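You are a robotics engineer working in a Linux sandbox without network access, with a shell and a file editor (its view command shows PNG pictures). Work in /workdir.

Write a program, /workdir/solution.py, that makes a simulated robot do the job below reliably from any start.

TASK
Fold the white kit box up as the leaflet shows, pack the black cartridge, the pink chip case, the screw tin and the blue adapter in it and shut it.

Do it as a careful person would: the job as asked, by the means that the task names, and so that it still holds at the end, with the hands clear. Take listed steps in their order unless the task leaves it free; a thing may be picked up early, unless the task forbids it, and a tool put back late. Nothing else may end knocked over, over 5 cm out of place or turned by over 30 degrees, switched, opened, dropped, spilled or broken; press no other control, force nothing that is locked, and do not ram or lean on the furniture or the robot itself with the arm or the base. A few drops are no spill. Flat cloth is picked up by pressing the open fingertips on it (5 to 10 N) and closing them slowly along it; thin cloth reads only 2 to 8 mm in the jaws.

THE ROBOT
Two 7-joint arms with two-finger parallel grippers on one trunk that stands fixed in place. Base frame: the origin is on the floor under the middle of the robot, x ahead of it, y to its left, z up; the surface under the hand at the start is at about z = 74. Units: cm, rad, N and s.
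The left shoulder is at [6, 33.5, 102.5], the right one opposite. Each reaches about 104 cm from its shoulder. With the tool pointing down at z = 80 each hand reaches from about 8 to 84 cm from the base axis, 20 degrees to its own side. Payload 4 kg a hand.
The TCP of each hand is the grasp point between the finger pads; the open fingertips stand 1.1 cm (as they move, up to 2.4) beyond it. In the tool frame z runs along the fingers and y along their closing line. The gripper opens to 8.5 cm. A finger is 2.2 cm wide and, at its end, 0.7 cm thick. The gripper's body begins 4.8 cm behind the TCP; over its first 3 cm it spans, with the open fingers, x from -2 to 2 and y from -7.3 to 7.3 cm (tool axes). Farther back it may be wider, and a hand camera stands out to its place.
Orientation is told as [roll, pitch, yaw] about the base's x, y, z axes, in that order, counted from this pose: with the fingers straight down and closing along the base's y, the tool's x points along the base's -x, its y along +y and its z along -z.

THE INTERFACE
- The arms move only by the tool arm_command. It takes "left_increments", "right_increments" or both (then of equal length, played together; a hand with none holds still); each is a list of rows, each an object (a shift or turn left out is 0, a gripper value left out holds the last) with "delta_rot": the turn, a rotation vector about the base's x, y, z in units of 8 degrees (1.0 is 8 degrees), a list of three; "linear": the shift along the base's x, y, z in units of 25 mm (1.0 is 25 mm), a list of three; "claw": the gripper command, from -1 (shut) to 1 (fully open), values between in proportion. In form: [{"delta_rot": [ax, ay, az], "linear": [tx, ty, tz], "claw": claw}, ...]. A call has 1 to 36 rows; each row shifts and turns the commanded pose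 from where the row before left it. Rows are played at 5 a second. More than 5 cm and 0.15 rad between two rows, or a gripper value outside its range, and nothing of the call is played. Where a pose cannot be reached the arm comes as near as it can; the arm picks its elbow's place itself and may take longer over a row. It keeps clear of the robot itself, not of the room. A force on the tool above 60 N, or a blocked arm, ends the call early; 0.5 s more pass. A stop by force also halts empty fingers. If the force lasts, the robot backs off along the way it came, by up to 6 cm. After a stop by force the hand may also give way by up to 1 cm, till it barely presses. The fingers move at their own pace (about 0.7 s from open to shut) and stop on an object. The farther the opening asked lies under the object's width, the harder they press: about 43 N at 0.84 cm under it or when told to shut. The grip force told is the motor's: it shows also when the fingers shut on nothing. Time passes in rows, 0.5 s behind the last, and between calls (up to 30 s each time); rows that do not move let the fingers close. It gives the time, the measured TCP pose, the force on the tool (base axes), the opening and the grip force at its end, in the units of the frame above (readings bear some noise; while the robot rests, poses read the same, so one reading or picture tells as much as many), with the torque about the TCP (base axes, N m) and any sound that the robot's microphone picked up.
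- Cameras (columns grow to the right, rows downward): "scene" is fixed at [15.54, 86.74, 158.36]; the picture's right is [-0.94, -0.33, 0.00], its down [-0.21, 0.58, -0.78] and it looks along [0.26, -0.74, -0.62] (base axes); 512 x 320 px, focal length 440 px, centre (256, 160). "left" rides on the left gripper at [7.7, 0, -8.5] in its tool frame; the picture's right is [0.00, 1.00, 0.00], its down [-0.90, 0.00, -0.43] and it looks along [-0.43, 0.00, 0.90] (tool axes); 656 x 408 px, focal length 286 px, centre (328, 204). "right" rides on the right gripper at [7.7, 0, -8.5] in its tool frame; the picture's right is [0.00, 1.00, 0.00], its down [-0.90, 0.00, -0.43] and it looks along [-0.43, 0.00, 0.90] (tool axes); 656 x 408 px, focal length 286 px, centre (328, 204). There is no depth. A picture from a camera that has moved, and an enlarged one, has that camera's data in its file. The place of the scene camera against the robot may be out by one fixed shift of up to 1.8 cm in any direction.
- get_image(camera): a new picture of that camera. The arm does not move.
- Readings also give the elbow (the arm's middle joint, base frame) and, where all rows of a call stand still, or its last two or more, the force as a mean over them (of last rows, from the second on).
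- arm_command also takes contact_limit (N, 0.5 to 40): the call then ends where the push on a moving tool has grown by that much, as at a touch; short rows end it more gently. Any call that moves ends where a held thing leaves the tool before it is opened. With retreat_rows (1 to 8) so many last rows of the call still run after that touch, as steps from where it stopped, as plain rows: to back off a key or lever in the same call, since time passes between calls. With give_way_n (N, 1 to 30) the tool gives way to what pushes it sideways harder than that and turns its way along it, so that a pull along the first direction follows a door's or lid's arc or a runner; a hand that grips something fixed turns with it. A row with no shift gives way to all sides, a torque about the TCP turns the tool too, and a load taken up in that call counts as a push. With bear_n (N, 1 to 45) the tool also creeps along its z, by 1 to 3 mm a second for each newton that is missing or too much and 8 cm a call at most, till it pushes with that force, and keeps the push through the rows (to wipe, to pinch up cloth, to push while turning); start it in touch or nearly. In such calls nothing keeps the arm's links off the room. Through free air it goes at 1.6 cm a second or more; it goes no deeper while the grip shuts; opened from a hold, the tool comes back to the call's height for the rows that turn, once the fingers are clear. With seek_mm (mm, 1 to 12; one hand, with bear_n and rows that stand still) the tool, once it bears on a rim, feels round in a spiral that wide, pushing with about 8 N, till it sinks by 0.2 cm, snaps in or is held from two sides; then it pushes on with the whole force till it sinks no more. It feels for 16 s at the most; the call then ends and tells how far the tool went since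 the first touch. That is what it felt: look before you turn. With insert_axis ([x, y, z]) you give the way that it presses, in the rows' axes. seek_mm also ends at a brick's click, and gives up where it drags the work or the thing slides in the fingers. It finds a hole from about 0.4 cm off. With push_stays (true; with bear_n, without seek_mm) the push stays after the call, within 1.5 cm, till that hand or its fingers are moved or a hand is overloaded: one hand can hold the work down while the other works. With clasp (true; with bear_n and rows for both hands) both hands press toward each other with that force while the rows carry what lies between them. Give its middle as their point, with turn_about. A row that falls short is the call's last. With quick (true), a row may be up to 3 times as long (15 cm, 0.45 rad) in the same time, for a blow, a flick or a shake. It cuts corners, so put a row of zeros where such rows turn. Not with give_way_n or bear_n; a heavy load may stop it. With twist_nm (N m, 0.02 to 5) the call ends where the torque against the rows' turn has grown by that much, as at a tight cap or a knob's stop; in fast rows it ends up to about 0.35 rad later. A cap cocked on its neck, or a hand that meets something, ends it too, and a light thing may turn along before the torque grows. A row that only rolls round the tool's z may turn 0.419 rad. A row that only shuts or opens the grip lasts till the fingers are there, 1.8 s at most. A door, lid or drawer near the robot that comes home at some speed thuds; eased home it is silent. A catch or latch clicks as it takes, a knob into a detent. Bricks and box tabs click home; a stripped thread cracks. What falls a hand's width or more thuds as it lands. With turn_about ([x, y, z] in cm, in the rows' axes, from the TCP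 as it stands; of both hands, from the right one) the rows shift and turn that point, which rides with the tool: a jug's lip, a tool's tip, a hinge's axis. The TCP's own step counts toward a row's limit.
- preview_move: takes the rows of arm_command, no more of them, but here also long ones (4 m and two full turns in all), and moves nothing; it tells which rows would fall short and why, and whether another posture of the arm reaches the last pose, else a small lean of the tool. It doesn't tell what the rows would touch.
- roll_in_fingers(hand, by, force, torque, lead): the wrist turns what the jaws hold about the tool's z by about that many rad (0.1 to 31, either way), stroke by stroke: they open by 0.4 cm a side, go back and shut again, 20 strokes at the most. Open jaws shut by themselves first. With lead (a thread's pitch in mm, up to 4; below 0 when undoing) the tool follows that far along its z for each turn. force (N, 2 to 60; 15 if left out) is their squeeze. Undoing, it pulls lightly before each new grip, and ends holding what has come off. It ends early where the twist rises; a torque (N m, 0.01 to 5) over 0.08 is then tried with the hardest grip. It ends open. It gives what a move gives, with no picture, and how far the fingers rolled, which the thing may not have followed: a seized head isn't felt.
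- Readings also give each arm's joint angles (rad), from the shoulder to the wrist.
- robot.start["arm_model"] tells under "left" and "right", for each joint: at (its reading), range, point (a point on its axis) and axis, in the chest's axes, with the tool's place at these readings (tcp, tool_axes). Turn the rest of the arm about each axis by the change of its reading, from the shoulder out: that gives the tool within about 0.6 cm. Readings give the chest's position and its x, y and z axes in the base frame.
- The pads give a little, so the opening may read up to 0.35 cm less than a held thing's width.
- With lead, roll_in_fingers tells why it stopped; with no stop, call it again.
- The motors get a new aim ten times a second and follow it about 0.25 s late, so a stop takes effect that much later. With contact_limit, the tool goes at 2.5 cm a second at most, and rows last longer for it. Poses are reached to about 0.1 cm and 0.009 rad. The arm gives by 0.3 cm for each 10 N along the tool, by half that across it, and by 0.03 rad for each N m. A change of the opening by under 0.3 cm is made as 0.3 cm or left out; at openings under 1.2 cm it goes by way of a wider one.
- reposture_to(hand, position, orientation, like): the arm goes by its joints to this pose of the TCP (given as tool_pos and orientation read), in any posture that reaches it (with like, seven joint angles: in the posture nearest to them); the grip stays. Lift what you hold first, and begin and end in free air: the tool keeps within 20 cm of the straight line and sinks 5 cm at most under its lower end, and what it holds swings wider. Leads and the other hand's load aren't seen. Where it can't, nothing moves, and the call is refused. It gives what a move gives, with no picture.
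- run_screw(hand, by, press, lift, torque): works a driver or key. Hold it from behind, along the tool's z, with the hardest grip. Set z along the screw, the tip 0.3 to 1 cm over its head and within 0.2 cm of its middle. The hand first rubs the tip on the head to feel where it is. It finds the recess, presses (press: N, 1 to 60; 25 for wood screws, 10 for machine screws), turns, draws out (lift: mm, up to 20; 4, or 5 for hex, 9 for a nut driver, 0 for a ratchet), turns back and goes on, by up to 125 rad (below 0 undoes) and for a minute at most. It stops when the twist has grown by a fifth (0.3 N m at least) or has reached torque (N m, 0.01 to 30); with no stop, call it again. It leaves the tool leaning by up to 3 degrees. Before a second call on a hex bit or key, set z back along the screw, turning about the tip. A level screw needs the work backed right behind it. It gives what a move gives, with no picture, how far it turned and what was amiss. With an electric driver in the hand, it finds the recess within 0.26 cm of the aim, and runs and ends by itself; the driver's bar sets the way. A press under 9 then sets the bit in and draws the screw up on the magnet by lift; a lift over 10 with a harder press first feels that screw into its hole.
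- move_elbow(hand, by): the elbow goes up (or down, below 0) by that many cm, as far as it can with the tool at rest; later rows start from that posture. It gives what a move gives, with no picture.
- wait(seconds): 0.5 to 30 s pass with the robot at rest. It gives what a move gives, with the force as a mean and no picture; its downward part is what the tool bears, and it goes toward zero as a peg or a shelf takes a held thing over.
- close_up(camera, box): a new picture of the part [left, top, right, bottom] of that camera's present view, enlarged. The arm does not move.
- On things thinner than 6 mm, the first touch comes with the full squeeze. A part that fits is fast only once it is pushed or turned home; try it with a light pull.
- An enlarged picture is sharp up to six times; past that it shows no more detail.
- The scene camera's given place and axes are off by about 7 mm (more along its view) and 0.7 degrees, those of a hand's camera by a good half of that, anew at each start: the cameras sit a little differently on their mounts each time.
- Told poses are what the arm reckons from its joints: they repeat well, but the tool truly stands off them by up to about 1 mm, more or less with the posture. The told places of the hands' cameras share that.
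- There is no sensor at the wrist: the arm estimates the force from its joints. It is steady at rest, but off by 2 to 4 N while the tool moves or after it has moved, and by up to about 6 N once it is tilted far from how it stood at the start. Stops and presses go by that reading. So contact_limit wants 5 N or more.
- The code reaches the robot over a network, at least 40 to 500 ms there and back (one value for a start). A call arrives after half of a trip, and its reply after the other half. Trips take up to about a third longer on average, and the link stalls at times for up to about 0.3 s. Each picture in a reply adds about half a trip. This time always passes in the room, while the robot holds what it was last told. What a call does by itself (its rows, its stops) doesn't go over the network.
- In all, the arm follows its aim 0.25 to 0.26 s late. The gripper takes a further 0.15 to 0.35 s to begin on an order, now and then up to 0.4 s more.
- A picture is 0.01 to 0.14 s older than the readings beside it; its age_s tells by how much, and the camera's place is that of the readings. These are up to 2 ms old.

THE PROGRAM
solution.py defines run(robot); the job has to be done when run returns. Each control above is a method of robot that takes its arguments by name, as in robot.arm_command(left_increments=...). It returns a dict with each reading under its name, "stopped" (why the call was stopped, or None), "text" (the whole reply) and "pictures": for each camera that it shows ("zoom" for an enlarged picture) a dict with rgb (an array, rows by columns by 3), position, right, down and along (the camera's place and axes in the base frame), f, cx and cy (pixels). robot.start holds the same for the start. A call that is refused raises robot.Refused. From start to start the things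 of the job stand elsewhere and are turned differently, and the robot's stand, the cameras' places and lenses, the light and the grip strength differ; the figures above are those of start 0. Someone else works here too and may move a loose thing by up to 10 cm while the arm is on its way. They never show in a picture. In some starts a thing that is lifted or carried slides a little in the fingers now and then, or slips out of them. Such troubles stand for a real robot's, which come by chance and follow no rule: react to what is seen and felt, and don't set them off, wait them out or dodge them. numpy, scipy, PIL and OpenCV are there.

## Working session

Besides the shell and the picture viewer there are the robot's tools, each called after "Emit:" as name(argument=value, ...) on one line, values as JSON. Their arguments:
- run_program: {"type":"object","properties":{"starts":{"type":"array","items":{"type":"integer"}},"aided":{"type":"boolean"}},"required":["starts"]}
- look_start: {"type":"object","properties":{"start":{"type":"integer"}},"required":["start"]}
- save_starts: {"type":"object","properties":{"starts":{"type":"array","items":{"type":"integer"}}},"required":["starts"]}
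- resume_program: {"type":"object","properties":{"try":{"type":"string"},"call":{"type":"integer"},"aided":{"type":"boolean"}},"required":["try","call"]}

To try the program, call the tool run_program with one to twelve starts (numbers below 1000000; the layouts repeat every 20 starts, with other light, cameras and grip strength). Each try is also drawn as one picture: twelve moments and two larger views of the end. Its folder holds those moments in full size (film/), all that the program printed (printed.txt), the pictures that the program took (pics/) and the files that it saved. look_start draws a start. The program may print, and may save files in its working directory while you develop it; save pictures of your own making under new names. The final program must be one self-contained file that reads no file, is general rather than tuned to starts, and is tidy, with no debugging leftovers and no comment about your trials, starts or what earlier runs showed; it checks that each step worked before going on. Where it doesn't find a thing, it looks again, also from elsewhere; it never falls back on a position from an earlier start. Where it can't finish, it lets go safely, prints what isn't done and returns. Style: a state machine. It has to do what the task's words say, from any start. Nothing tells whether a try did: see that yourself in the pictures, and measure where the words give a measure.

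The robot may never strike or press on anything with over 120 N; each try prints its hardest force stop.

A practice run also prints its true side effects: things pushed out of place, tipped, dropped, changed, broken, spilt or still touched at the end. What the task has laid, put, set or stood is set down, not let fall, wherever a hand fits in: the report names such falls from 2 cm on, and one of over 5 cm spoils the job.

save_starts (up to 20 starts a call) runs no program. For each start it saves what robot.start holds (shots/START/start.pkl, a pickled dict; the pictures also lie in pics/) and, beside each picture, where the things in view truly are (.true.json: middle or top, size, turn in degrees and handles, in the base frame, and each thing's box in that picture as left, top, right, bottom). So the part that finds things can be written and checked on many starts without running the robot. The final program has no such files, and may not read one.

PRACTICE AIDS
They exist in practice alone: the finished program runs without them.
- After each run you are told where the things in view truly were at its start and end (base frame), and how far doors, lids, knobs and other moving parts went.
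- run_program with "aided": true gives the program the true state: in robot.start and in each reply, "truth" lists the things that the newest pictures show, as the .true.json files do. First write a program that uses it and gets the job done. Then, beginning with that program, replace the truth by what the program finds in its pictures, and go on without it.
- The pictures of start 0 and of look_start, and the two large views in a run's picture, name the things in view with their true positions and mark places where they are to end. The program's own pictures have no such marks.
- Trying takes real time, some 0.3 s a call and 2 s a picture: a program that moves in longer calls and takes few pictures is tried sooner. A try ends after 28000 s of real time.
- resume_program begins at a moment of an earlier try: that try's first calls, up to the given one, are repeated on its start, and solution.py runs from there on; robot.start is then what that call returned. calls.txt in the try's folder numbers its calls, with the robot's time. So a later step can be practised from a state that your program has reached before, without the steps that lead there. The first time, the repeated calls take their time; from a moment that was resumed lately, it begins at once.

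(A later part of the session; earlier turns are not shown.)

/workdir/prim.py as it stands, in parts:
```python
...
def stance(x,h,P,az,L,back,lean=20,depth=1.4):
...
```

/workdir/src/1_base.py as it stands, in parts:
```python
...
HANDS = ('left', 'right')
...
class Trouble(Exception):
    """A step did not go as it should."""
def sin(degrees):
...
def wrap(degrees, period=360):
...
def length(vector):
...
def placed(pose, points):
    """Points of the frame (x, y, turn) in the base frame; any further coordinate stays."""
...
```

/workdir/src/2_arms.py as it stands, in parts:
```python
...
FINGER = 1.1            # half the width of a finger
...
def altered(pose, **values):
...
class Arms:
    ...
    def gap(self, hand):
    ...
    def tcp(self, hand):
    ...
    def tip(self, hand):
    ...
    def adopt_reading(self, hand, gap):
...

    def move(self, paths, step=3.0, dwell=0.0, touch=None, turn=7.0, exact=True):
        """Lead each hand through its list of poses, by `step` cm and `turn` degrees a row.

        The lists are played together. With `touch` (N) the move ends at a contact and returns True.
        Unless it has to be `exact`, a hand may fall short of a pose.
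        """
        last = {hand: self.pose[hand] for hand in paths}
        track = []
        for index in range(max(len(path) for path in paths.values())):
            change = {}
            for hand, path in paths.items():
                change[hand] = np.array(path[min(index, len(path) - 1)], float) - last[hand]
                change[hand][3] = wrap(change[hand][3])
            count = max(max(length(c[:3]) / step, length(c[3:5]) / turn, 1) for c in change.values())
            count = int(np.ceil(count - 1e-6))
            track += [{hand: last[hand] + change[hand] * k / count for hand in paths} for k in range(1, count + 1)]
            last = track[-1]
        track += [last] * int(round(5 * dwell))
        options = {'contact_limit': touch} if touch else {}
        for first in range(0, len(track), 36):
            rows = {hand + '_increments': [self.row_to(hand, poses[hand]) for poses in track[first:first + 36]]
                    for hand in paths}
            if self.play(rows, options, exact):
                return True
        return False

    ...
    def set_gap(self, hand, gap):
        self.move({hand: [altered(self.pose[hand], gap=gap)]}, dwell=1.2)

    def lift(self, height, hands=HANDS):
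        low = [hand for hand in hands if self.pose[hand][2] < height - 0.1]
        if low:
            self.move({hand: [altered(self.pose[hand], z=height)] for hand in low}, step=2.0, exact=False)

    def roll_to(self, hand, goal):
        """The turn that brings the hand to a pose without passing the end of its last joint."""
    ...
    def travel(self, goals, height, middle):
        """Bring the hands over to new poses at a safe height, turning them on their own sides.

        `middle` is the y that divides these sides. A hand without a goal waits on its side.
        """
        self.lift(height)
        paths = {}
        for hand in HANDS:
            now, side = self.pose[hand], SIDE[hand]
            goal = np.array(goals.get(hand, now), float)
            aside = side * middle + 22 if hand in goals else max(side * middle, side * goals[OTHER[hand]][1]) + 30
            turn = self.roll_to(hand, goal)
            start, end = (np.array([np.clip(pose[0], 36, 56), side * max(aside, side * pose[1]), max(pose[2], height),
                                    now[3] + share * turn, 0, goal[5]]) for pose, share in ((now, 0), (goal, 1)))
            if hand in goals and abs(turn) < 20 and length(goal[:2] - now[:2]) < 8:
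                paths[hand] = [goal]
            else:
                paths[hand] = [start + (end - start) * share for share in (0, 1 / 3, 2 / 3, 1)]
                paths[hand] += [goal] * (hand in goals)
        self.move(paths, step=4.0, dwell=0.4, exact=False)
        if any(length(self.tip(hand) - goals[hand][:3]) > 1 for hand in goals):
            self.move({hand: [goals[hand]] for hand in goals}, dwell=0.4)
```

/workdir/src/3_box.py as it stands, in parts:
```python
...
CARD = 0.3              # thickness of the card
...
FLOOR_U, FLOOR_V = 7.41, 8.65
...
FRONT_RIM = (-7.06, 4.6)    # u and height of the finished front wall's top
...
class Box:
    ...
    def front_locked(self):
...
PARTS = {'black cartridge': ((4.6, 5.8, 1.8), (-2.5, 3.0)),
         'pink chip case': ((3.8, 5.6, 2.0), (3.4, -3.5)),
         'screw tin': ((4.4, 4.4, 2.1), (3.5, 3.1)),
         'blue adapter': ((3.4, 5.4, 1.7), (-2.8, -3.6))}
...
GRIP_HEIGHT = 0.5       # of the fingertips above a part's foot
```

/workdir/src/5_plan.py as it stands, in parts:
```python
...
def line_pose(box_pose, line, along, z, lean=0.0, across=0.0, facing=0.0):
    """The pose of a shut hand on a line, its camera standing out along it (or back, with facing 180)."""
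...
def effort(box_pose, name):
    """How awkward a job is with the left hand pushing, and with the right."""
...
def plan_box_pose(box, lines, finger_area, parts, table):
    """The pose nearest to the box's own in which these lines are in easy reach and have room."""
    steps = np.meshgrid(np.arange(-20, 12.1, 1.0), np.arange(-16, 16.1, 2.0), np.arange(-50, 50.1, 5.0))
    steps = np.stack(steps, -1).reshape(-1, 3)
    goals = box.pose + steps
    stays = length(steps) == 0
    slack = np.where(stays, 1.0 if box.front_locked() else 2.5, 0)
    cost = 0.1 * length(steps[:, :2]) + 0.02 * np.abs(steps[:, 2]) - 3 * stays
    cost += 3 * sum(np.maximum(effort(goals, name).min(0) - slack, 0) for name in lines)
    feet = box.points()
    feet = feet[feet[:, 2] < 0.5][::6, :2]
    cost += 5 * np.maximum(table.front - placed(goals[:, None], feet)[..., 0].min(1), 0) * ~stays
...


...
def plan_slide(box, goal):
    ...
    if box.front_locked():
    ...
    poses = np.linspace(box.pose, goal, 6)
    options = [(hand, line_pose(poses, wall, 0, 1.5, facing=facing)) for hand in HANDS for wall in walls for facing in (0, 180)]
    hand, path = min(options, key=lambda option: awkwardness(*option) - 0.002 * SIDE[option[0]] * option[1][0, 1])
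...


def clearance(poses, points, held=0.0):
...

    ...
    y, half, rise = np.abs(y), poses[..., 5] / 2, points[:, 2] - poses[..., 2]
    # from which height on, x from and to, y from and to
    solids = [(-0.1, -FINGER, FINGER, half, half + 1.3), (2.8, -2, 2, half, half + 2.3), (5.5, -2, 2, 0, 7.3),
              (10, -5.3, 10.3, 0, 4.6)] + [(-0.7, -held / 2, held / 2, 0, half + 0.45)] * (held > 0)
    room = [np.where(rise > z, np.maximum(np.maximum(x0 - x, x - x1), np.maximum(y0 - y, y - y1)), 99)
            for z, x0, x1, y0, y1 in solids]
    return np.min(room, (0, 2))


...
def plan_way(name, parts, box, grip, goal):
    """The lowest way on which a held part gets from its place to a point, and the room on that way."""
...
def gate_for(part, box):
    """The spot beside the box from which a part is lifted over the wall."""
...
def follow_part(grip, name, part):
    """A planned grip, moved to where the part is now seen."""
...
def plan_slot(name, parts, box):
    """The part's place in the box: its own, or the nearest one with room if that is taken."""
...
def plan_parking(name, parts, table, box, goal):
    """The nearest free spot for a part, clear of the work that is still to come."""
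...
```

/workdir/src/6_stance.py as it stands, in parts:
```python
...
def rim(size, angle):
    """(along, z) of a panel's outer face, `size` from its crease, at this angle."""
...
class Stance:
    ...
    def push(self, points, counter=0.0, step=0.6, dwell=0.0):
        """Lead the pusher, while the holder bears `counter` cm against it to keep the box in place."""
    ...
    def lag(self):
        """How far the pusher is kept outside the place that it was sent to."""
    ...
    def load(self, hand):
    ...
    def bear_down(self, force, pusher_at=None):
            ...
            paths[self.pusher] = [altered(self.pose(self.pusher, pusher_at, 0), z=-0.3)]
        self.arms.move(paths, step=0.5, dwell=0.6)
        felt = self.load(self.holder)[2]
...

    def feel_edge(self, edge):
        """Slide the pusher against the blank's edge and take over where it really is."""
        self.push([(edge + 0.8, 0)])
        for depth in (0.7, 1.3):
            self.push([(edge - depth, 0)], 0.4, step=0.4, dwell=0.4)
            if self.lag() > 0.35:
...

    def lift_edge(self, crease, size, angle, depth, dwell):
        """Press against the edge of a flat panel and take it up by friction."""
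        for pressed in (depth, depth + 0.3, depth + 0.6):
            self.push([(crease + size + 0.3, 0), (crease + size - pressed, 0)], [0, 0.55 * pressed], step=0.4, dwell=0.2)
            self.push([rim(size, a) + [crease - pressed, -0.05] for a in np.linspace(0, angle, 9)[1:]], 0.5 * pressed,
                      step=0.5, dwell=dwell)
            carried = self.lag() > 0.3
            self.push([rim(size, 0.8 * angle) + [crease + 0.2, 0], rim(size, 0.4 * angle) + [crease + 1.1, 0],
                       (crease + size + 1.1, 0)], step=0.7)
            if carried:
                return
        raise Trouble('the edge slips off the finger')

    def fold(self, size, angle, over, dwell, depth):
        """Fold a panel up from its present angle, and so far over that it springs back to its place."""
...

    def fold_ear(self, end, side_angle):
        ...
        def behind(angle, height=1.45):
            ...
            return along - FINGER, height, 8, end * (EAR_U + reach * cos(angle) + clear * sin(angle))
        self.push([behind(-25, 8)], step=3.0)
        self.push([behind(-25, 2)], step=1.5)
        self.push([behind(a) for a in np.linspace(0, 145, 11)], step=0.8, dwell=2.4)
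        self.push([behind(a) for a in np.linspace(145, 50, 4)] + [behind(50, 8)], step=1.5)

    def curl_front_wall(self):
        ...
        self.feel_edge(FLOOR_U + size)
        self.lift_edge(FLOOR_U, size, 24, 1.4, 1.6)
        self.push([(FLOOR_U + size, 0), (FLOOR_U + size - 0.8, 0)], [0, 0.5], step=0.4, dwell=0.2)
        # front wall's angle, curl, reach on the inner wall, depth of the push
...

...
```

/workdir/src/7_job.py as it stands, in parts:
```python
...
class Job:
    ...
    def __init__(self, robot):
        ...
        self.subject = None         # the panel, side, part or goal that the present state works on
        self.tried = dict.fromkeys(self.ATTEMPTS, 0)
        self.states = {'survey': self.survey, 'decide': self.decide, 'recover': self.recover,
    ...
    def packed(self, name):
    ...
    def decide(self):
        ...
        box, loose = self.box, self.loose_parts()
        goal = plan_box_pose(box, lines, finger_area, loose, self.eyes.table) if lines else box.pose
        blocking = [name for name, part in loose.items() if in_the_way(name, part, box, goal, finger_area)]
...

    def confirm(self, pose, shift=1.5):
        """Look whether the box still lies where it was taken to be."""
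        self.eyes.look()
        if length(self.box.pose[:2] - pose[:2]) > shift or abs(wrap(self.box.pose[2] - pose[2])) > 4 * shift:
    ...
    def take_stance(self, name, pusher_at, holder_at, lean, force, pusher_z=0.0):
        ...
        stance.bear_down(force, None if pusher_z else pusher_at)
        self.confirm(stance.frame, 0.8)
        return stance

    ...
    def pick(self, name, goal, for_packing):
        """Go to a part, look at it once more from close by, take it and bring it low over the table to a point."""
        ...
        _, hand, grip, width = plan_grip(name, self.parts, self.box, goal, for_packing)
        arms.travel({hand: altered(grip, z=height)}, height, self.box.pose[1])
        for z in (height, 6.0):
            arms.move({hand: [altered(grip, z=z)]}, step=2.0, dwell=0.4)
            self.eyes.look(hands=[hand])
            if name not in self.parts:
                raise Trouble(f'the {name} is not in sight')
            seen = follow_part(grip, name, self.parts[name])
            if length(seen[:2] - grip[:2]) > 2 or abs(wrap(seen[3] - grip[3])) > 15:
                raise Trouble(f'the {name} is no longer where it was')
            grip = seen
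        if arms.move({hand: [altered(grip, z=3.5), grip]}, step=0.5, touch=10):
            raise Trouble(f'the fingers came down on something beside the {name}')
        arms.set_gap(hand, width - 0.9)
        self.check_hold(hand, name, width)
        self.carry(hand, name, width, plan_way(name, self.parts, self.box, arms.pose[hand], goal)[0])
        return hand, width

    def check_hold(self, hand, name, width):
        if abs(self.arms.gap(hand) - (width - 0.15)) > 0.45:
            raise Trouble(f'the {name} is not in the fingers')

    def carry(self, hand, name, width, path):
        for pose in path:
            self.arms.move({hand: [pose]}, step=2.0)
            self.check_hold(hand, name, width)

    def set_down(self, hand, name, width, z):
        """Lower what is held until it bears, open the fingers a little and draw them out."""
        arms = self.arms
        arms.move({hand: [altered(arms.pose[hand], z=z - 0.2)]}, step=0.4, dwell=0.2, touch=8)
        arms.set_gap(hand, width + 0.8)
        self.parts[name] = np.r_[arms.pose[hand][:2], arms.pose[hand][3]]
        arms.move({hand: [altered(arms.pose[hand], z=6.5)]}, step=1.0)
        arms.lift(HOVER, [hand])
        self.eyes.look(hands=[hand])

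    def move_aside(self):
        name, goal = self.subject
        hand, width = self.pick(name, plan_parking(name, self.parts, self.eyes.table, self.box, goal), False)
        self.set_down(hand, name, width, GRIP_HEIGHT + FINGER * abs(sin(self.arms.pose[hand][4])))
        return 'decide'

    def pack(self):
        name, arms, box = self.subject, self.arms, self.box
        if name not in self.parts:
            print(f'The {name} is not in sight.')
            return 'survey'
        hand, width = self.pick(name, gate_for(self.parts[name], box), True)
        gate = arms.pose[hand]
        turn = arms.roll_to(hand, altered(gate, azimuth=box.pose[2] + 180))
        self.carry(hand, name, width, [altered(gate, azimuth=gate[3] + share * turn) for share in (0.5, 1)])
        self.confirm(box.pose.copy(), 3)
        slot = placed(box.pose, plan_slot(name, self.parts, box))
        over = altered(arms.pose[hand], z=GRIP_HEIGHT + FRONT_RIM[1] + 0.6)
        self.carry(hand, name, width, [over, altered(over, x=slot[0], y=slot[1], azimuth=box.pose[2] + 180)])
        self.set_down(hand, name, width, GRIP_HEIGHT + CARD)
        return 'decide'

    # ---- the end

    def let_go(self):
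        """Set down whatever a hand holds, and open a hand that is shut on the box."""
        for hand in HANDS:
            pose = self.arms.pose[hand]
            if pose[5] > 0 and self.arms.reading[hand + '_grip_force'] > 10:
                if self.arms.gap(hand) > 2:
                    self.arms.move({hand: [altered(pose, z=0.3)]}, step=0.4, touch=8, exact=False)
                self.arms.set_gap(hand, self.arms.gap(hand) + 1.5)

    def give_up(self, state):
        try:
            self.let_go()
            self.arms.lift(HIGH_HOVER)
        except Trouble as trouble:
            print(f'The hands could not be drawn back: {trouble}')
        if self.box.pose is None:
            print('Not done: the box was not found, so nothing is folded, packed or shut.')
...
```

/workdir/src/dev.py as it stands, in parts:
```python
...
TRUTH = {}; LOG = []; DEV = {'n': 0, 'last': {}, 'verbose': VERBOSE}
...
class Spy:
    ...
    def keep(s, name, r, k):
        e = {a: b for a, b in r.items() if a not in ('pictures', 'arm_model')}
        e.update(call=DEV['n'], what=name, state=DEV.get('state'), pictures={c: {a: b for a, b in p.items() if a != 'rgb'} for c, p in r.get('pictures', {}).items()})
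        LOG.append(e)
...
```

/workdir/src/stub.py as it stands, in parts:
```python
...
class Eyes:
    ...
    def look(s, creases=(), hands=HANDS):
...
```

```bash
cd /workdir && python3 - <<'E'
import re
def sub(f,a,b,n=1):
    s=open(f).read(); assert a in s,(f,a); open(f,'w').write(s.replace(a,b) if n==0 else s.replace(a,b,n))
f='src/6_stance.py'
s=open(f).read(); a=s.index("    def lift_edge("); b=s.index("    def fold(self")
open(f,'w').write(s[:a]+'''    def lift_edge(self, crease, size, angle, depth, dwell):
        """Press against the edge of a flat panel and take it up by friction. Tells whether it was felt to the end."""
        self.push([(crease + size - depth, 0)], 0.55 * depth, step=0.4, dwell=0.2)
        self.push([rim(size, a) + [crease - depth, -0.05] for a in np.linspace(0, angle, 9)[1:]], 0.5 * depth,
                  step=0.5, dwell=dwell)
        carried = self.lag() > 0.3
        self.push([rim(size, 0.8 * angle) + [crease + 0.2, 0], rim(size, 0.4 * angle) + [crease + 1.1, 0],
                   (crease + size + 1.1, 0)], step=0.9)
        return carried

'''+s[b:])
sub(f,"""        self.lift_edge(FLOOR_U, size, 24, 1.4, 1.6)
""","""        if not any(self.lift_edge(FLOOR_U, size, 24, depth, 1.6) for depth in (1.4, 1.7, 2.0)):
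            raise Trouble('the edge of the front wall slips off the finger')
""")
sub(f,"""        self.push([(edge + 0.8, 0)])
        for depth in (0.7, 1.3):
            self.push([(edge - depth, 0)], 0.4, step=0.4, dwell=0.4)""","""        for depth in (0.7, 1.3):
            self.push([(edge + 0.8, 0), (edge - depth, 0)], [0, 0.4], step=0.4, dwell=0.2)""")
sub(f,"step=2.0)\n        if self.arms.move(paths, step=0.5, dwell=0.4, touch=14)","step=3.0)\n        if self.arms.move(paths, step=0.5, dwell=0.2, touch=14)")
sub(f,"self.arms.move(paths, step=0.5, dwell=0.6)","self.arms.move(paths, step=0.5, dwell=0.4)")
sub(f,"""        self.push([behind(-25, 8)], step=3.0)
        self.push([behind(-25, 2)], step=1.5)
        self.push([behind(a) for a in np.linspace(0, 145, 11)], step=0.8, dwell=2.4)
        self.push([behind(a) for a in np.linspace(145, 50, 4)] + [behind(50, 8)], step=1.5)""","""        self.push([behind(-25, 8), behind(-25, 8), behind(-25, 2)], step=3.5)
        self.push([behind(a) for a in np.linspace(0, 147, 11)], step=1.3, dwell=2.4)
        self.push([behind(a) for a in np.linspace(125, 50, 4)] + [behind(50, 8)], step=2.2)""")
f='src/2_arms.py'
sub(f,"turn=7.0","turn=8.0"); sub(f,"step=2.0, exact=False","step=3.0, exact=False")
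sub(f,"""        self.move(paths, step=4.0, dwell=0.4, exact=False)
        if any(length(self.tip(hand) - goals[hand][:3]) > 1 for hand in goals):
            self.move({hand: [goals[hand]] for hand in goals}, dwell=0.4)
""","""        self.move(paths, step=4.4, dwell=0.2, exact=False)
        for hand in HANDS:
            if length(self.tcp(hand)[0] - self.sent[hand][0]) > 0.15:
                self.adopt_reading(hand, self.pose[hand][5])
        if any(length(self.pose[hand][:3] - goals[hand][:3]) > 1 for hand in goals):
            self.move({hand: [goals[hand]] for hand in goals}, dwell=0.2)
""")
sub(f,"dwell=1.2)","dwell=0.8)")
f='src/5_plan.py'
sub(f,"solids = [(-0.1, -FINGER, FINGER, half, half + 1.3), (2.8, -2, 2, half, half + 2.3), (5.5, -2, 2, 0, 7.3),\n              (10, -5.3, 10.3, 0, 4.6)] + [(-0.7, -held / 2, held / 2, 0, half + 0.45)] * (held > 0)",
 "solids = [(-0.1, -FINGER, FINGER, half + 1.3), (2.8, -2, 2, half + 2.3), (5.5, -2, 2, 7.3), (10, -5.3, 10.3, 4.6)]\n    solids += [(-0.7, -held / 2, held / 2, half + 0.45)] * (held > 0)")
sub(f,"# from which height on, x from and to, y from and to","# from which height on, x from and to, half width")
sub(f,"""    room = [np.where(rise > z, np.maximum(np.maximum(x0 - x, x - x1), np.maximum(y0 - y, y - y1)), 99)
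            for z, x0, x1, y0, y1 in solids]""","""    room = [np.where(rise > z, np.maximum(np.maximum(first - x, x - last), y - wide), 99) for z, first, last, wide in solids]""")
sub(f,"line_pose(poses, wall, 0, 1.5, facing=facing)","line_pose(poses, wall, 0, 2.6, facing=facing)")
sub(f,"""    steps = np.meshgrid(np.arange(-20""","""    if all(effort(box.pose, name).min() < slack for name in lines):
        return box.pose
    steps = np.meshgrid(np.arange(-20""")
sub(f,'''and have room."""
    if all(''','''and have room."""
    slack = 1.0 if box.front_locked() else 2.5
    if all(''')
sub(f,"""    slack = np.where(stays, 1.0 if box.front_locked() else 2.5, 0)
""","")
sub(f,"effort(goals, name).min(0) - slack, 0)","effort(goals, name).min(0) - slack * stays, 0)")
f='src/7_job.py'
sub(f,"goal = plan_box_pose(box, lines, finger_area, loose, self.eyes.table) if lines else box.pose","goal = plan_box_pose(box, lines, finger_area, loose, self.eyes.table)")
sub(f,"def confirm(self, pose, shift=1.5):","def confirm(self, pose, shift=1.5, hands=HANDS):")
sub(f,"""to be.\"\"\"
        self.eyes.look()""","""to be.\"\"\"
        self.eyes.look(hands=hands)""")
sub(f,"        self.confirm(stance.frame, 0.8)\n        return stance","        self.confirm(stance.frame, 0.8, [stance.pusher])\n        return stance")
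sub(f,"        self.confirm(stance.frame, 0.8)\n","        self.confirm(stance.frame, 0.8, [stance.holder])\n")
s=open(f).read(); a=s.index("        arms.travel({hand: altered(grip"); b=s.index("    def move_aside")
open(f,'w').write(s[:a]+'''        arms.travel({hand: altered(grip, z=height)}, height, self.box.pose[1])
        arms.move({hand: [altered(grip, z=7.0)]}, dwell=0.2)
        self.eyes.look(hands=[hand])
        if name not in self.parts:
            raise Trouble(f'the {name} is not in sight')
        planned, grip = grip, follow_part(grip, name, self.parts[name])
        if length(grip[:2] - planned[:2]) > 2 or abs(wrap(grip[3] - planned[3])) > 15:
            raise Trouble(f'the {name} is no longer where it was')
        arms.move({hand: [altered(grip, z=3.8)]}, step=2.0)
        if arms.move({hand: [grip]}, step=0.5, touch=10):
            raise Trouble(f'the fingers came down on something beside the {name}')
        arms.set_gap(hand, width - 1.0)
        self.held = hand, name, width
        self.eyes.note_hold(hand, name)
        self.carry(plan_way(name, self.parts, self.box, arms.pose[hand], goal)[0])
        return hand

    def carry(self, path):
        hand, name, width = self.held
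        if self.arms.gap(hand) > width - 0.6:
            self.arms.move({hand: path}, step=2.0, dwell=0.2)
        if abs(self.arms.gap(hand) - width + 0.1) > 0.4:
            raise Trouble(f'the {name} is not in the fingers')

    def set_down(self):
        """Lower what is held until it bears, open the fingers a little and draw them out."""
        arms, (hand, name, width) = self.arms, self.held
        pose = arms.pose[hand]
        self.parts[name] = np.r_[pose[:2], pose[3] + 90 * (width > PARTS[name][0][0])]
        if arms.gap(hand) > width - 0.6:
            lowest = GRIP_HEIGHT + FINGER * abs(sin(pose[4])) + CARD * self.packed(name) - 0.2
            arms.move({hand: [altered(pose, z=lowest)]}, step=0.5, dwell=0.2, touch=8, exact=False)
            arms.set_gap(hand, max(arms.gap(hand), width) + 0.8)
        self.held = None
        arms.move({hand: [altered(arms.pose[hand], z=max(arms.pose[hand][2], 3.5))]}, step=1.0, exact=False)

'''+s[b:])
s=open(f).read(); a=s.index("    def move_aside"); b=s.index("    def give_up")
open(f,'w').write(s[:a]+'''    def move_aside(self):
        name, goal = self.subject
        hand = self.pick(name, plan_parking(name, self.parts, self.eyes.table, self.box, goal), False)
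        self.set_down()
        return self.look_back(hand)

    def pack(self):
        name, arms, box = self.subject, self.arms, self.box
        if name not in self.parts:
            print(f'The {name} is not in sight.')
            return 'survey'
        hand = self.pick(name, gate_for(self.parts[name], box), True)
        gate = arms.pose[hand]
        turn = arms.roll_to(hand, altered(gate, azimuth=box.pose[2] + 180))
        self.carry([altered(gate, azimuth=gate[3] + share * turn) for share in (0.5, 1)])
        self.confirm(box.pose.copy(), 3, [hand])
        if self.eyes.has_slid(hand):
            raise Trouble(f'the {name} has slid in the fingers')
        slot = placed(box.pose, plan_slot(name, self.parts, box))
        over = altered(arms.pose[hand], z=GRIP_HEIGHT + FRONT_RIM[1] + 0.6)
        self.carry([over, altered(over, x=slot[0], y=slot[1], azimuth=box.pose[2] + 180)])
        self.confirm(box.pose.copy(), 0.7, [hand])
        self.set_down()
        return self.look_back(hand)

    def look_back(self, hand):
        self.arms.lift(self.height, [hand])
        self.eyes.look(hands=[hand])
        return 'decide'

    # ---- the end

    def let_go(self):
        """Set down whatever a hand holds, and open a hand that is shut on the box."""
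        if self.held:
            self.set_down()
        for hand in HANDS:
            if 0 < self.arms.pose[hand][5] < 1:
                self.arms.set_gap(hand, 3.0)

'''+s[b:])
sub(f,"        self.tried = dict","        self.held = None            # (hand, part, width) while a part is in the fingers\n        self.tried = dict")
open('src/stub.py','a').write('''    def note_hold(s, hand, name):
        s.robot.get_image(camera=hand); s.name = name; s.dz = TRUTH[name]['centre'][2] - s.arms.tip(hand)[2]
    def has_slid(s, hand): return abs(TRUTH[s.name]['centre'][2] - s.arms.tip(hand)[2] - s.dz) > 0.3
''')
sub('src/dev.py',"e.update(call=DEV['n'],","e.update(wall=time.time(), call=DEV['n'],")
E
V=0 ./build stub
```

```text
(no output)
```

Emit:
run_program(starts=[0,6,7], aided=true)

```text
start 0: the program ran to its end; ended at 706 s after 298 calls; force stops 0; side effects: none; picture: runs/038_start0/film.png
truly, at the start (base frame, cm): white kit box middle [43.8, -5.9, 74.1], turned -100.0 degrees; black cartridge middle [61.0, 23.0, 74.9], turned -94.0 degrees; white kit box inside top [43.9, -5.9, 74.3], turned -100.0 degrees; pink chip case middle [54.3, 14.2, 75.0], turned -179.0 degrees; screw tin middle [54.4, -28.2, 75.0], turned 50.0 degrees; blue adapter middle [40.5, -24.5, 74.8], turned -69.0 degrees; white kit box right back ear middle [51.3, -18.2, 74.1], turned to 0.0 degrees (shut 90.0, open 0.0); white kit box left side middle [45.7, 4.8, 74.1], turned to 0.0 degrees (shut 90.0, open 0.0); white kit box left back ear middle [55.0, 3.1, 74.1], turned to 0.0 degrees (shut 90.0, open 0.0); white kit box right side middle [41.9, -16.6, 74.1], turned to 0.0 degrees (shut 90.0, open 0.0); white kit box right lid wing middle [60.7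, -18.9, 74.1], turned to 0.0 degrees (shut 90.0, open 0.0); white kit box left front ear middle [36.0, 6.4, 74.1], turned to -0.0 degrees (shut 90.0, open 0.0); white kit box back wall middle [53.2, -7.6, 74.1], turned to -0.0 degrees (shut 90.0, open 0.0); white kit box left lid wing middle [64.1, 0.5, 74.1], turned to 0.0 degrees (shut 90.0, open 0.0); white kit box right front ear middle [32.3, -14.8, 74.1], turned to -0.0 degrees (shut 90.0, open 0.0); white kit box lid middle [62.1, -9.1, 74.1], turned to 0.0 degrees (shut 90.0, open 0.0)
truly, at the end (base frame, cm): white kit box inside top [39.5, -4.2, 74.3], turned -104.0 degrees; white kit box wall top middle [32.4, -2.4, 78.5], turned to 86.2 degrees (shut 90.0, open 0.0); white kit box lid middle [39.8, -4.3, 78.2], turned to 91.9 degrees (shut 90.0, open 0.0); white kit box inner wall middle [32.8, -2.5, 76.4], turned to 92.9 degrees (shut 90.0, open 0.0); white kit box back wall middle [46.5, -6.0, 76.3], turned to 89.8 degrees (shut 90.0, open 0.0); white kit box lid flap middle [33.1, -2.6, 76.3], turned to 88.2 degrees (shut 90.0, open 0.0); white kit box front wall middle [32.1, -2.3, 76.3], turned to 89.3 degrees (shut 90.0, open 0.0); white kit box right lid wing middle [37.6, -12.0, 76.6], turned to 95.5 degrees (shut 90.0, open 0.0); white kit box left lid wing middle [41.6, 3.6, 76.6], turned to 94.6 degrees (shut 90.0, open 0.0); white kit box right side middle [37.1, -12.6, 76.3], turned to 89.2 degrees (shut 90.0, open 0.0); white kit box left side middle [41.5, 4.3, 76.3], turned to 89.2 degrees (shut 90.0, open 0.0); leaflet middle [87.5, -1.7, 87.3], turned -91.0 degrees
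truly, parts that move: white kit box right back ear turns from 90 (shut) to 0 (open) degrees: 0 at the start, -27.9 to 146.8 on the way, 89.5 at the end; white kit box left side turns from 90 (shut) to 0 (open) degrees: 0 at the start, 0 to 145 on the way, 89.2 at the end; white kit box left back ear turns from 90 (shut) to 0 (open) degrees: 0 at the start, -24.8 to 147.2 on the way, 89.5 at the end; white kit box right side turns from 90 (shut) to 0 (open) degrees: 0 at the start, 0 to 146.6 on the way, 89.2 at the end; white kit box right lid wing turns from 90 (shut) to 0 (open) degrees: 0 at the start, 0 to 167.3 on the way, 95.5 at the end; white kit box left front ear turns from 90 (shut) to 0 (open) degrees: -0 at the start, -24.8 to 146.6 on the way, 89.5 at the end; white kit box back wall turns from 90 (shut) to 0 (open) degrees: -0 at the start, -0.1 to 90.6 on the way, 89.8 at the end; white kit box left lid wing turns from 90 (shut) to 0 (open) degrees: 0 at the start, 0 to 166.1 on the way, 94.6 at the end
The box is folded, packed and shut.
calls 298 clock 705.8

start 6: the program ran to its end; ended at 743 s after 384 calls; force stops 0; side effects: none; picture: runs/038_start6/film.png
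truly, at the start (base frame, cm): white kit box middle [41.1, 6.1, 74.2], turned 16.0 degrees; black cartridge middle [61.6, 12.4, 74.9], turned 52.0 degrees; white kit box inside top [41.1, 6.3, 74.3], turned 16.0 degrees; pink chip case middle [57.3, 26.7, 75.0], turned 61.0 degrees; screw tin middle [68.5, -22.0, 75.0], turned -26.0 degrees; blue adapter middle [51.5, -30.3, 74.8], turned 10.0 degrees; white kit box inner wall middle [45.1, -7.8, 74.2], turned to 0.0 degrees (shut 90.0, open 0.0); white kit box wall top middle [44.4, -5.5, 74.2], turned to 0.0 degrees (shut 90.0, open 0.0); white kit box front wall middle [43.7, -3.1, 74.2], turned to -0.0 degrees (shut 90.0, open 0.0); white kit box back wall middle [38.5, 15.3, 74.2], turned to -0.1 degrees (shut 90.0, open 0.0); white kit box lid middle [36.1, 24.0, 74.1], turned to 0.1 degrees (shut 90.0, open 0.0); white kit box left front ear middle [33.4, -6.2, 74.2], turned to -0.0 degrees (shut 90.0, open 0.0); white kit box right lid wing middle [45.4, 27.0, 74.1], turned to 0.0 degrees (shut 90.0, open 0.0); white kit box right back ear middle [48.9, 18.2, 74.2], turned to 0.0 degrees (shut 90.0, open 0.0); white kit box lid flap middle [33.7, 32.3, 74.1], turned to 0.0 degrees (shut 90.0, open 0.0); white kit box left lid wing middle [26.5, 21.6, 74.1], turned to 0.0 degrees (shut 90.0, open 0.0)
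truly, at the end (base frame, cm): white kit box middle [43.6, 4.9, 74.1], turned 17.0 degrees; black cartridge middle [41.4, 1.7, 75.2], turned 17.0 degrees; white kit box inside top [43.5, 5.0, 74.3], turned 17.0 degrees; pink chip case middle [45.8, 9.3, 75.3], turned 18.0 degrees; screw tin middle [39.6, 7.3, 75.3], turned -13.0 degrees; blue adapter middle [47.7, 3.4, 75.1], turned -163.0 degrees; white kit box lid flap middle [41.7, 10.8, 92.3], turned to 22.3 degrees (shut 90.0, open 0.0); white kit box lid middle [41.0, 13.2, 84.2], turned to 52.1 degrees (shut 90.0, open 0.0); white kit box left lid wing middle [33.8, 9.2, 84.1], turned to 93.4 degrees (shut 90.0, open 0.0); white kit box right lid wing middle [49.2, 13.9, 84.1], turned to 94.9 degrees (shut 90.0, open 0.0); white kit box wall top middle [45.6, -1.9, 78.5], turned to 86.7 degrees (shut 90.0, open 0.0); white kit box inner wall middle [45.5, -1.6, 76.4], turned to 92.3 degrees (shut 90.0, open 0.0); white kit box front wall middle [45.7, -2.2, 76.3], turned to 89.3 degrees (shut 90.0, open 0.0); white kit box back wall middle [41.0, 13.3, 75.8], turned to 50.4 degrees (shut 90.0, open 0.0); white kit box left back ear middle [35.5, 10.0, 76.3], turned to 85.8 degrees (shut 90.0, open 0.0); white kit box right back ear middle [47.4, 13.6, 76.3], turned to 85.9 degrees (shut 90.0, open 0.0)
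truly, parts that move: white kit box inner wall turns from 90 (shut) to 0 (open) degrees: 0 at the start, 0 to 108.6 on the way, 92.3 at the end; white kit box wall top turns from 90 (shut) to 0 (open) degrees: 0 at the start, 0 to 98.2 on the way, 86.7 at the end; white kit box front wall turns from 90 (shut) to 0 (open) degrees: -0 at the start, -0.1 to 90.7 on the way, 89.3 at the end; white kit box back wall turns from 90 (shut) to 0 (open) degrees: -0.1 at the start, -0.1 to 91 on the way, 50.4 at the end; white kit box lid turns from 90 (shut) to 0 (open) degrees: 0.1 at the start, -0.1 to 88.6 on the way, 52.1 at the end; white kit box left front ear turns from 90 (shut) to 0 (open) degrees: -0 at the start, -17 to 145.8 on the way, 89.5 at the end; white kit box right lid wing turns from 90 (shut) to 0 (open) degrees: 0 at the start, 0 to 167.7 on the way, 94.9 at the end; white kit box right back ear turns from 90 (shut) to 0 (open) degrees: 0 at the start, -18.8 to 145.3 on the way, 85.9 at the end
pack a part: the fingers came down on something beside the screw tin
Not done: gave up at 'shut the lid'. The next step would be to shut the lid; not packed: nothing; the lid is not shut.
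calls 384 clock 742.6

start 7: the program ran to its end; ended at 675 s after 340 calls; force stops 0; side effects: none; picture: runs/038_start7/film.png
truly, at the start (base frame, cm): white kit box middle [53.7, -4.5, 74.1], turned -90.0 degrees; black cartridge middle [60.9, 31.5, 74.9], turned 87.0 degrees; white kit box inside top [53.9, -4.5, 74.3], turned -90.0 degrees; pink chip case middle [83.2, 9.2, 75.0], turned -11.0 degrees; screw tin middle [58.4, -27.1, 75.0], turned -31.0 degrees; blue adapter middle [44.6, -25.2, 74.8], turned -136.0 degrees; white kit box left side middle [53.8, 6.3, 74.1], turned to 0.0 degrees (shut 90.0, open 0.0); white kit box left front ear middle [44.0, 6.3, 74.1], turned to -0.0 degrees (shut 90.0, open 0.0); white kit box left back ear middle [63.3, 6.2, 74.1], turned to 0.0 degrees (shut 90.0, open 0.0); white kit box right front ear middle [43.9, -15.3, 74.1], turned to -0.0 degrees (shut 90.0, open 0.0); fire button middle [47.5, -39.5, 75.4], turned -90.0 degrees; white kit box right side middle [53.7, -15.3, 74.1], turned to 0.0 degrees (shut 90.0, open 0.0); white kit box front wall middle [44.1, -4.5, 74.1], turned to -0.0 degrees (shut 90.0, open 0.0); white kit box wall top middle [41.6, -4.5, 74.1], turned to -0.0 degrees (shut 90.0, open 0.0); white kit box left lid wing middle [72.7, 5.2, 74.1], turned to 0.0 degrees (shut 90.0, open 0.0); white kit box back wall middle [63.3, -4.6, 74.1], turned to -0.0 degrees (shut 90.0, open 0.0)
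truly, at the end (base frame, cm): white kit box inside top [48.9, -17.9, 74.3], turned -33.0 degrees; white kit box wall top middle [44.9, -24.0, 78.5], turned to 86.3 degrees (shut 90.0, open 0.0); white kit box lid middle [49.1, -17.6, 78.2], turned to 92.4 degrees (shut 90.0, open 0.0); white kit box inner wall middle [45.1, -23.7, 76.4], turned to 92.8 degrees (shut 90.0, open 0.0); white kit box lid flap middle [45.3, -23.4, 76.3], turned to 87.6 degrees (shut 90.0, open 0.0); white kit box front wall middle [44.8, -24.3, 76.3], turned to 89.3 degrees (shut 90.0, open 0.0); white kit box back wall middle [52.8, -11.8, 76.3], turned to 89.3 degrees (shut 90.0, open 0.0); white kit box left lid wing middle [42.0, -13.4, 76.6], turned to 91.0 degrees (shut 90.0, open 0.0); white kit box right lid wing middle [55.8, -22.1, 76.6], turned to 91.6 degrees (shut 90.0, open 0.0); white kit box left side middle [41.4, -13.4, 76.3], turned to 89.3 degrees (shut 90.0, open 0.0); white kit box right side middle [56.1, -22.7, 76.3], turned to 89.3 degrees (shut 90.0, open 0.0); fire button middle [48.0, -40.4, 75.4], turned -105.0 degrees; fire button middle [47.5, -45.9, 75.4], turned -90.0 degrees; joystick cover middle [62.4, -43.4, 76.3], turned -101.0 degrees; joystick ball middle [45.5, -52.5, 75.6], turned -90.0 degrees
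truly, parts that move: white kit box left side turns from 90 (shut) to 0 (open) degrees: 0 at the start, 0 to 146 on the way, 89.3 at the end; white kit box left front ear turns from 90 (shut) to 0 (open) degrees: -0 at the start, -27.4 to 145 on the way, 89.5 at the end; white kit box left back ear turns from 90 (shut) to 0 (open) degrees: 0 at the start, -27.3 to 148.4 on the way, 89.5 at the end; white kit box right front ear turns from 90 (shut) to 0 (open) degrees: -0 at the start, -27.1 to 144.8 on the way, 89.5 at the end; white kit box right side turns from 90 (shut) to 0 (open) degrees: 0 at the start, 0 to 145.9 on the way, 89.3 at the end; white kit box front wall turns from 90 (shut) to 0 (open) degrees: -0 at the start, -0.1 to 90.7 on the way, 89.3 at the end; white kit box wall top turns from 90 (shut) to 0 (open) degrees: -0 at the start, -0 to 98.5 on the way, 86.3 at the end; white kit box left lid wing turns from 90 (shut) to 0 (open) degrees: 0 at the start, 0 to 161.2 on the way, 91 at the end
The box is folded, packed and shut.
calls 340 clock 674.9
```

```bash
cd /workdir; python3 - <<'E'
import pickle,time,numpy as np,collections
for s in (0,6,7):
    L=pickle.load(open(f'runs/038_start{s}/log.pkl','rb'))
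    print(s,time.strftime('%H:%M:%S',time.gmtime(L[0]['wall'])),time.strftime('%H:%M:%S',time.gmtime(L[-1]['wall'])))
    d=collections.Counter(); n=collections.Counter()
    for a,b in zip(L,L[1:]): d[b['what']]+=b['wall']-a['wall']; n[b['what']]+=1
    print(d,n)
E
ls -la --time-style=full-iso runs/038_start*/log.txt; grep -n -A22 "== fold the flap" runs/038_start6/log.txt | cut -c1-170 | head -40;  grep -A24 "== shut" runs/038_start6/log.txt | cut -c1-170 | head -26
```

```text
0 14:49:53 15:05:01
Counter({'arm_command': 829.7591826915741, 'get_image': 78.3096604347229}) Counter({'arm_command': 215, 'get_image': 83})
6 14:49:53 15:07:26
Counter({'arm_command': 989.3425226211548, 'get_image': 63.925453186035156}) Counter({'arm_command': 280, 'get_image': 104})
7 14:49:52 15:03:56
Counter({'arm_command': 783.0373039245605, 'get_image': 60.92783713340759}) Counter({'arm_command': 245, 'get_image': 95})
-rw-r--r-- 1 agent agent 13431 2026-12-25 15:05:01.580927786 +0000 runs/038_start0/log.txt
-rw-r--r-- 1 agent agent 17259 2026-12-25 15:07:26.278332501 +0000 runs/038_start6/log.txt
-rw-r--r-- 1 agent agent 15681 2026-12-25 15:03:56.625458569 +0000 runs/038_start7/log.txt
138:== fold the flap None #178 t=350
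139-#179 L[44.2 -7.9 11.96|-0 2 1|j7 -56] R[1.8 4.0 12.06|3 -0 -1|j7 -64] 
140-#180 L[31.2 0.2 11.89|0 1 2|j7 -96] R[15.9 -0.1 12.03|2 1 1|j7 -118] 
141-#183 L[31.1 -0.0 5.03|1 2 2] R[16.0 -0.0 5.48|2 -0 0] 
142-#184 L[31.1 -0.1 1.00|-0 3 2] R[16.0 -0.1 1.46|2 0 0] 
143-#185 L[31.0 -0.0 -0.04|0 3 7] R[16.0 -0.1 0.61|-2 5 17] 
144-#187 L[30.1 0.0 -0.01|19 0 4] R[16.2 -0.3 0.57|-8 8 26] 
145-#188 L[29.8 0.0 0.02|22 1 3] R[16.2 -0.7 0.60|-10 4 26]  box(42.4 5.8 0.1 y106)
146-#189 L[28.7 -0.0 2.52|17 3 10] R[16.2 -0.7 0.60|-9 4 26]  fp=46
147-#190 L[31.2 -0.0 -0.00|0 1 1] R[16.2 -0.7 0.62|1 -0 21]  fp=20
148-#191 L[26.5 0.0 2.59|3 -0 1] R[16.2 -0.7 0.62|-3 0 22]  fp=88
149-#192 L[26.4 0.0 2.59|3 1 2] R[16.2 -0.7 0.62|0 -1 21]  fp=90
150-#193 L[29.4 0.0 8.02|0 3 1] R[16.2 -0.7 0.62|1 0 23]  fp=48
151-#194 L[29.4 -0.0 12.00|0 1 0|j7 -97] R[16.0 0.0 11.97|2 0 -1|j7 -98] 
152-== raise the lid None #196 t=385
153-#197 L[29.9 -0.1 12.00|-1 1 1|j7 -98] R[-7.9 -0.0 12.01|0 -0 -1|j7 -89] 
154-#200 L[29.9 -0.0 5.04|1 1 2] R[-7.7 -0.1 9.65|1 -1 0] 
155-#201 L[30.0 0.0 0.97|-1 1 4] R[-7.8 -0.1 5.60|3 -1 -0] 
156-#202 R[-7.3 -0.2 4.39|-2 2 16] 
157-#203 L[26.7 0.2 0.05|13 4 3]  fp=90
158-#204 L[25.3 0.2 5.96|12 2 5]  L=25 fp=65
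159-#205 L[22.3 -0.0 9.76|3 3 2]  L=36 fp=51
160-#206 L[15.4 0.0 11.77|3 1 2|j7 -41]  L=61
== shut the lid None #292 t=561
#293 L[18.2 0.1 22.01|2 2 1|j7 -129] R[-9.1 0.1 22.10|2 1 -0|j7 -79] 
#296 L[15.5 -0.0 8.07|1 0 2] R[-7.8 -0.0 9.67|-0 -1 -1] 
#297 L[15.5 0.0 4.02|2 0 4] R[-7.8 0.0 5.64|0 -2 -2] 
#298 R[-7.5 -0.1 4.36|-3 3 14] 
#300 L[11.6 0.2 3.64|3 1 2] 
#301 L[7.3 0.2 4.79|4 2 2]  bl=90 br=90 B=91 L=52
#302 L[7.2 0.1 4.58|12 4 28]  bl=97 br=97 L=61
#303 R[-11.3 0.2 11.98|3 -1 -0|j7 -62] 
#304 R[-7.6 0.3 10.08|1 0 -3|j7 -54] 
#305 R[-7.1 0.2 8.39|1 -0 -0]  L=71
#306 R[-6.9 0.2 7.12|0 1 0]  bl=90 br=90 L=78
#307 R[-7.2 0.2 5.16|1 3 7]  L=87 fp=24
#308 R[-8.6 0.2 9.00|2 -0 -0]  L=67 fp=41
#309 R[-4.8 0.2 4.88|2 3 11]  L=88 fp=5 box(42.8 5.7 0.1 y107) pink(45.1 10.0 1.3 y108)
#310 L[9.0 0.2 11.80|1 1 1|j7 -114] 
#311 R[-7.3 0.2 12.10|1 -1 -0|j7 -75]  B=83 L=67 fp=22
#312 L[9.0 0.2 12.09|0 2 0|j7 -114] 
== shut the lid None #314 t=607
#315 L[9.5 0.5 22.09|-1 2 1|j7 -119] R[-6.7 0.4 22.21|2 0 -1|j7 -81]  bl=86 B=50 L=51
#316 L[18.2 0.2 22.07|0 1 2|j7 -127] R[-9.1 -0.0 22.14|2 -0 -2|j7 -78] 
#319 L[15.5 -0.1 7.97|1 1 2] R[-7.8 0.0 9.71|1 -2 -1] 
#320 L[15.4 -0.1 3.99|2 1 2] R[-7.8 0.1 5.67|3 -1 1]  br=86
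#321 R[-7.5 -0.1 4.38|-2 4 14]  black(40.7 2.6 1.2 y107) blue(47.0 4.3 1.1 y-72)
#323 L[10.9 -0.0 3.82|1 2 2]  B=52
#324 L[7.2 -0.0 4.69|3 2 3]  bl=90 br=90 B=90 L=59
```

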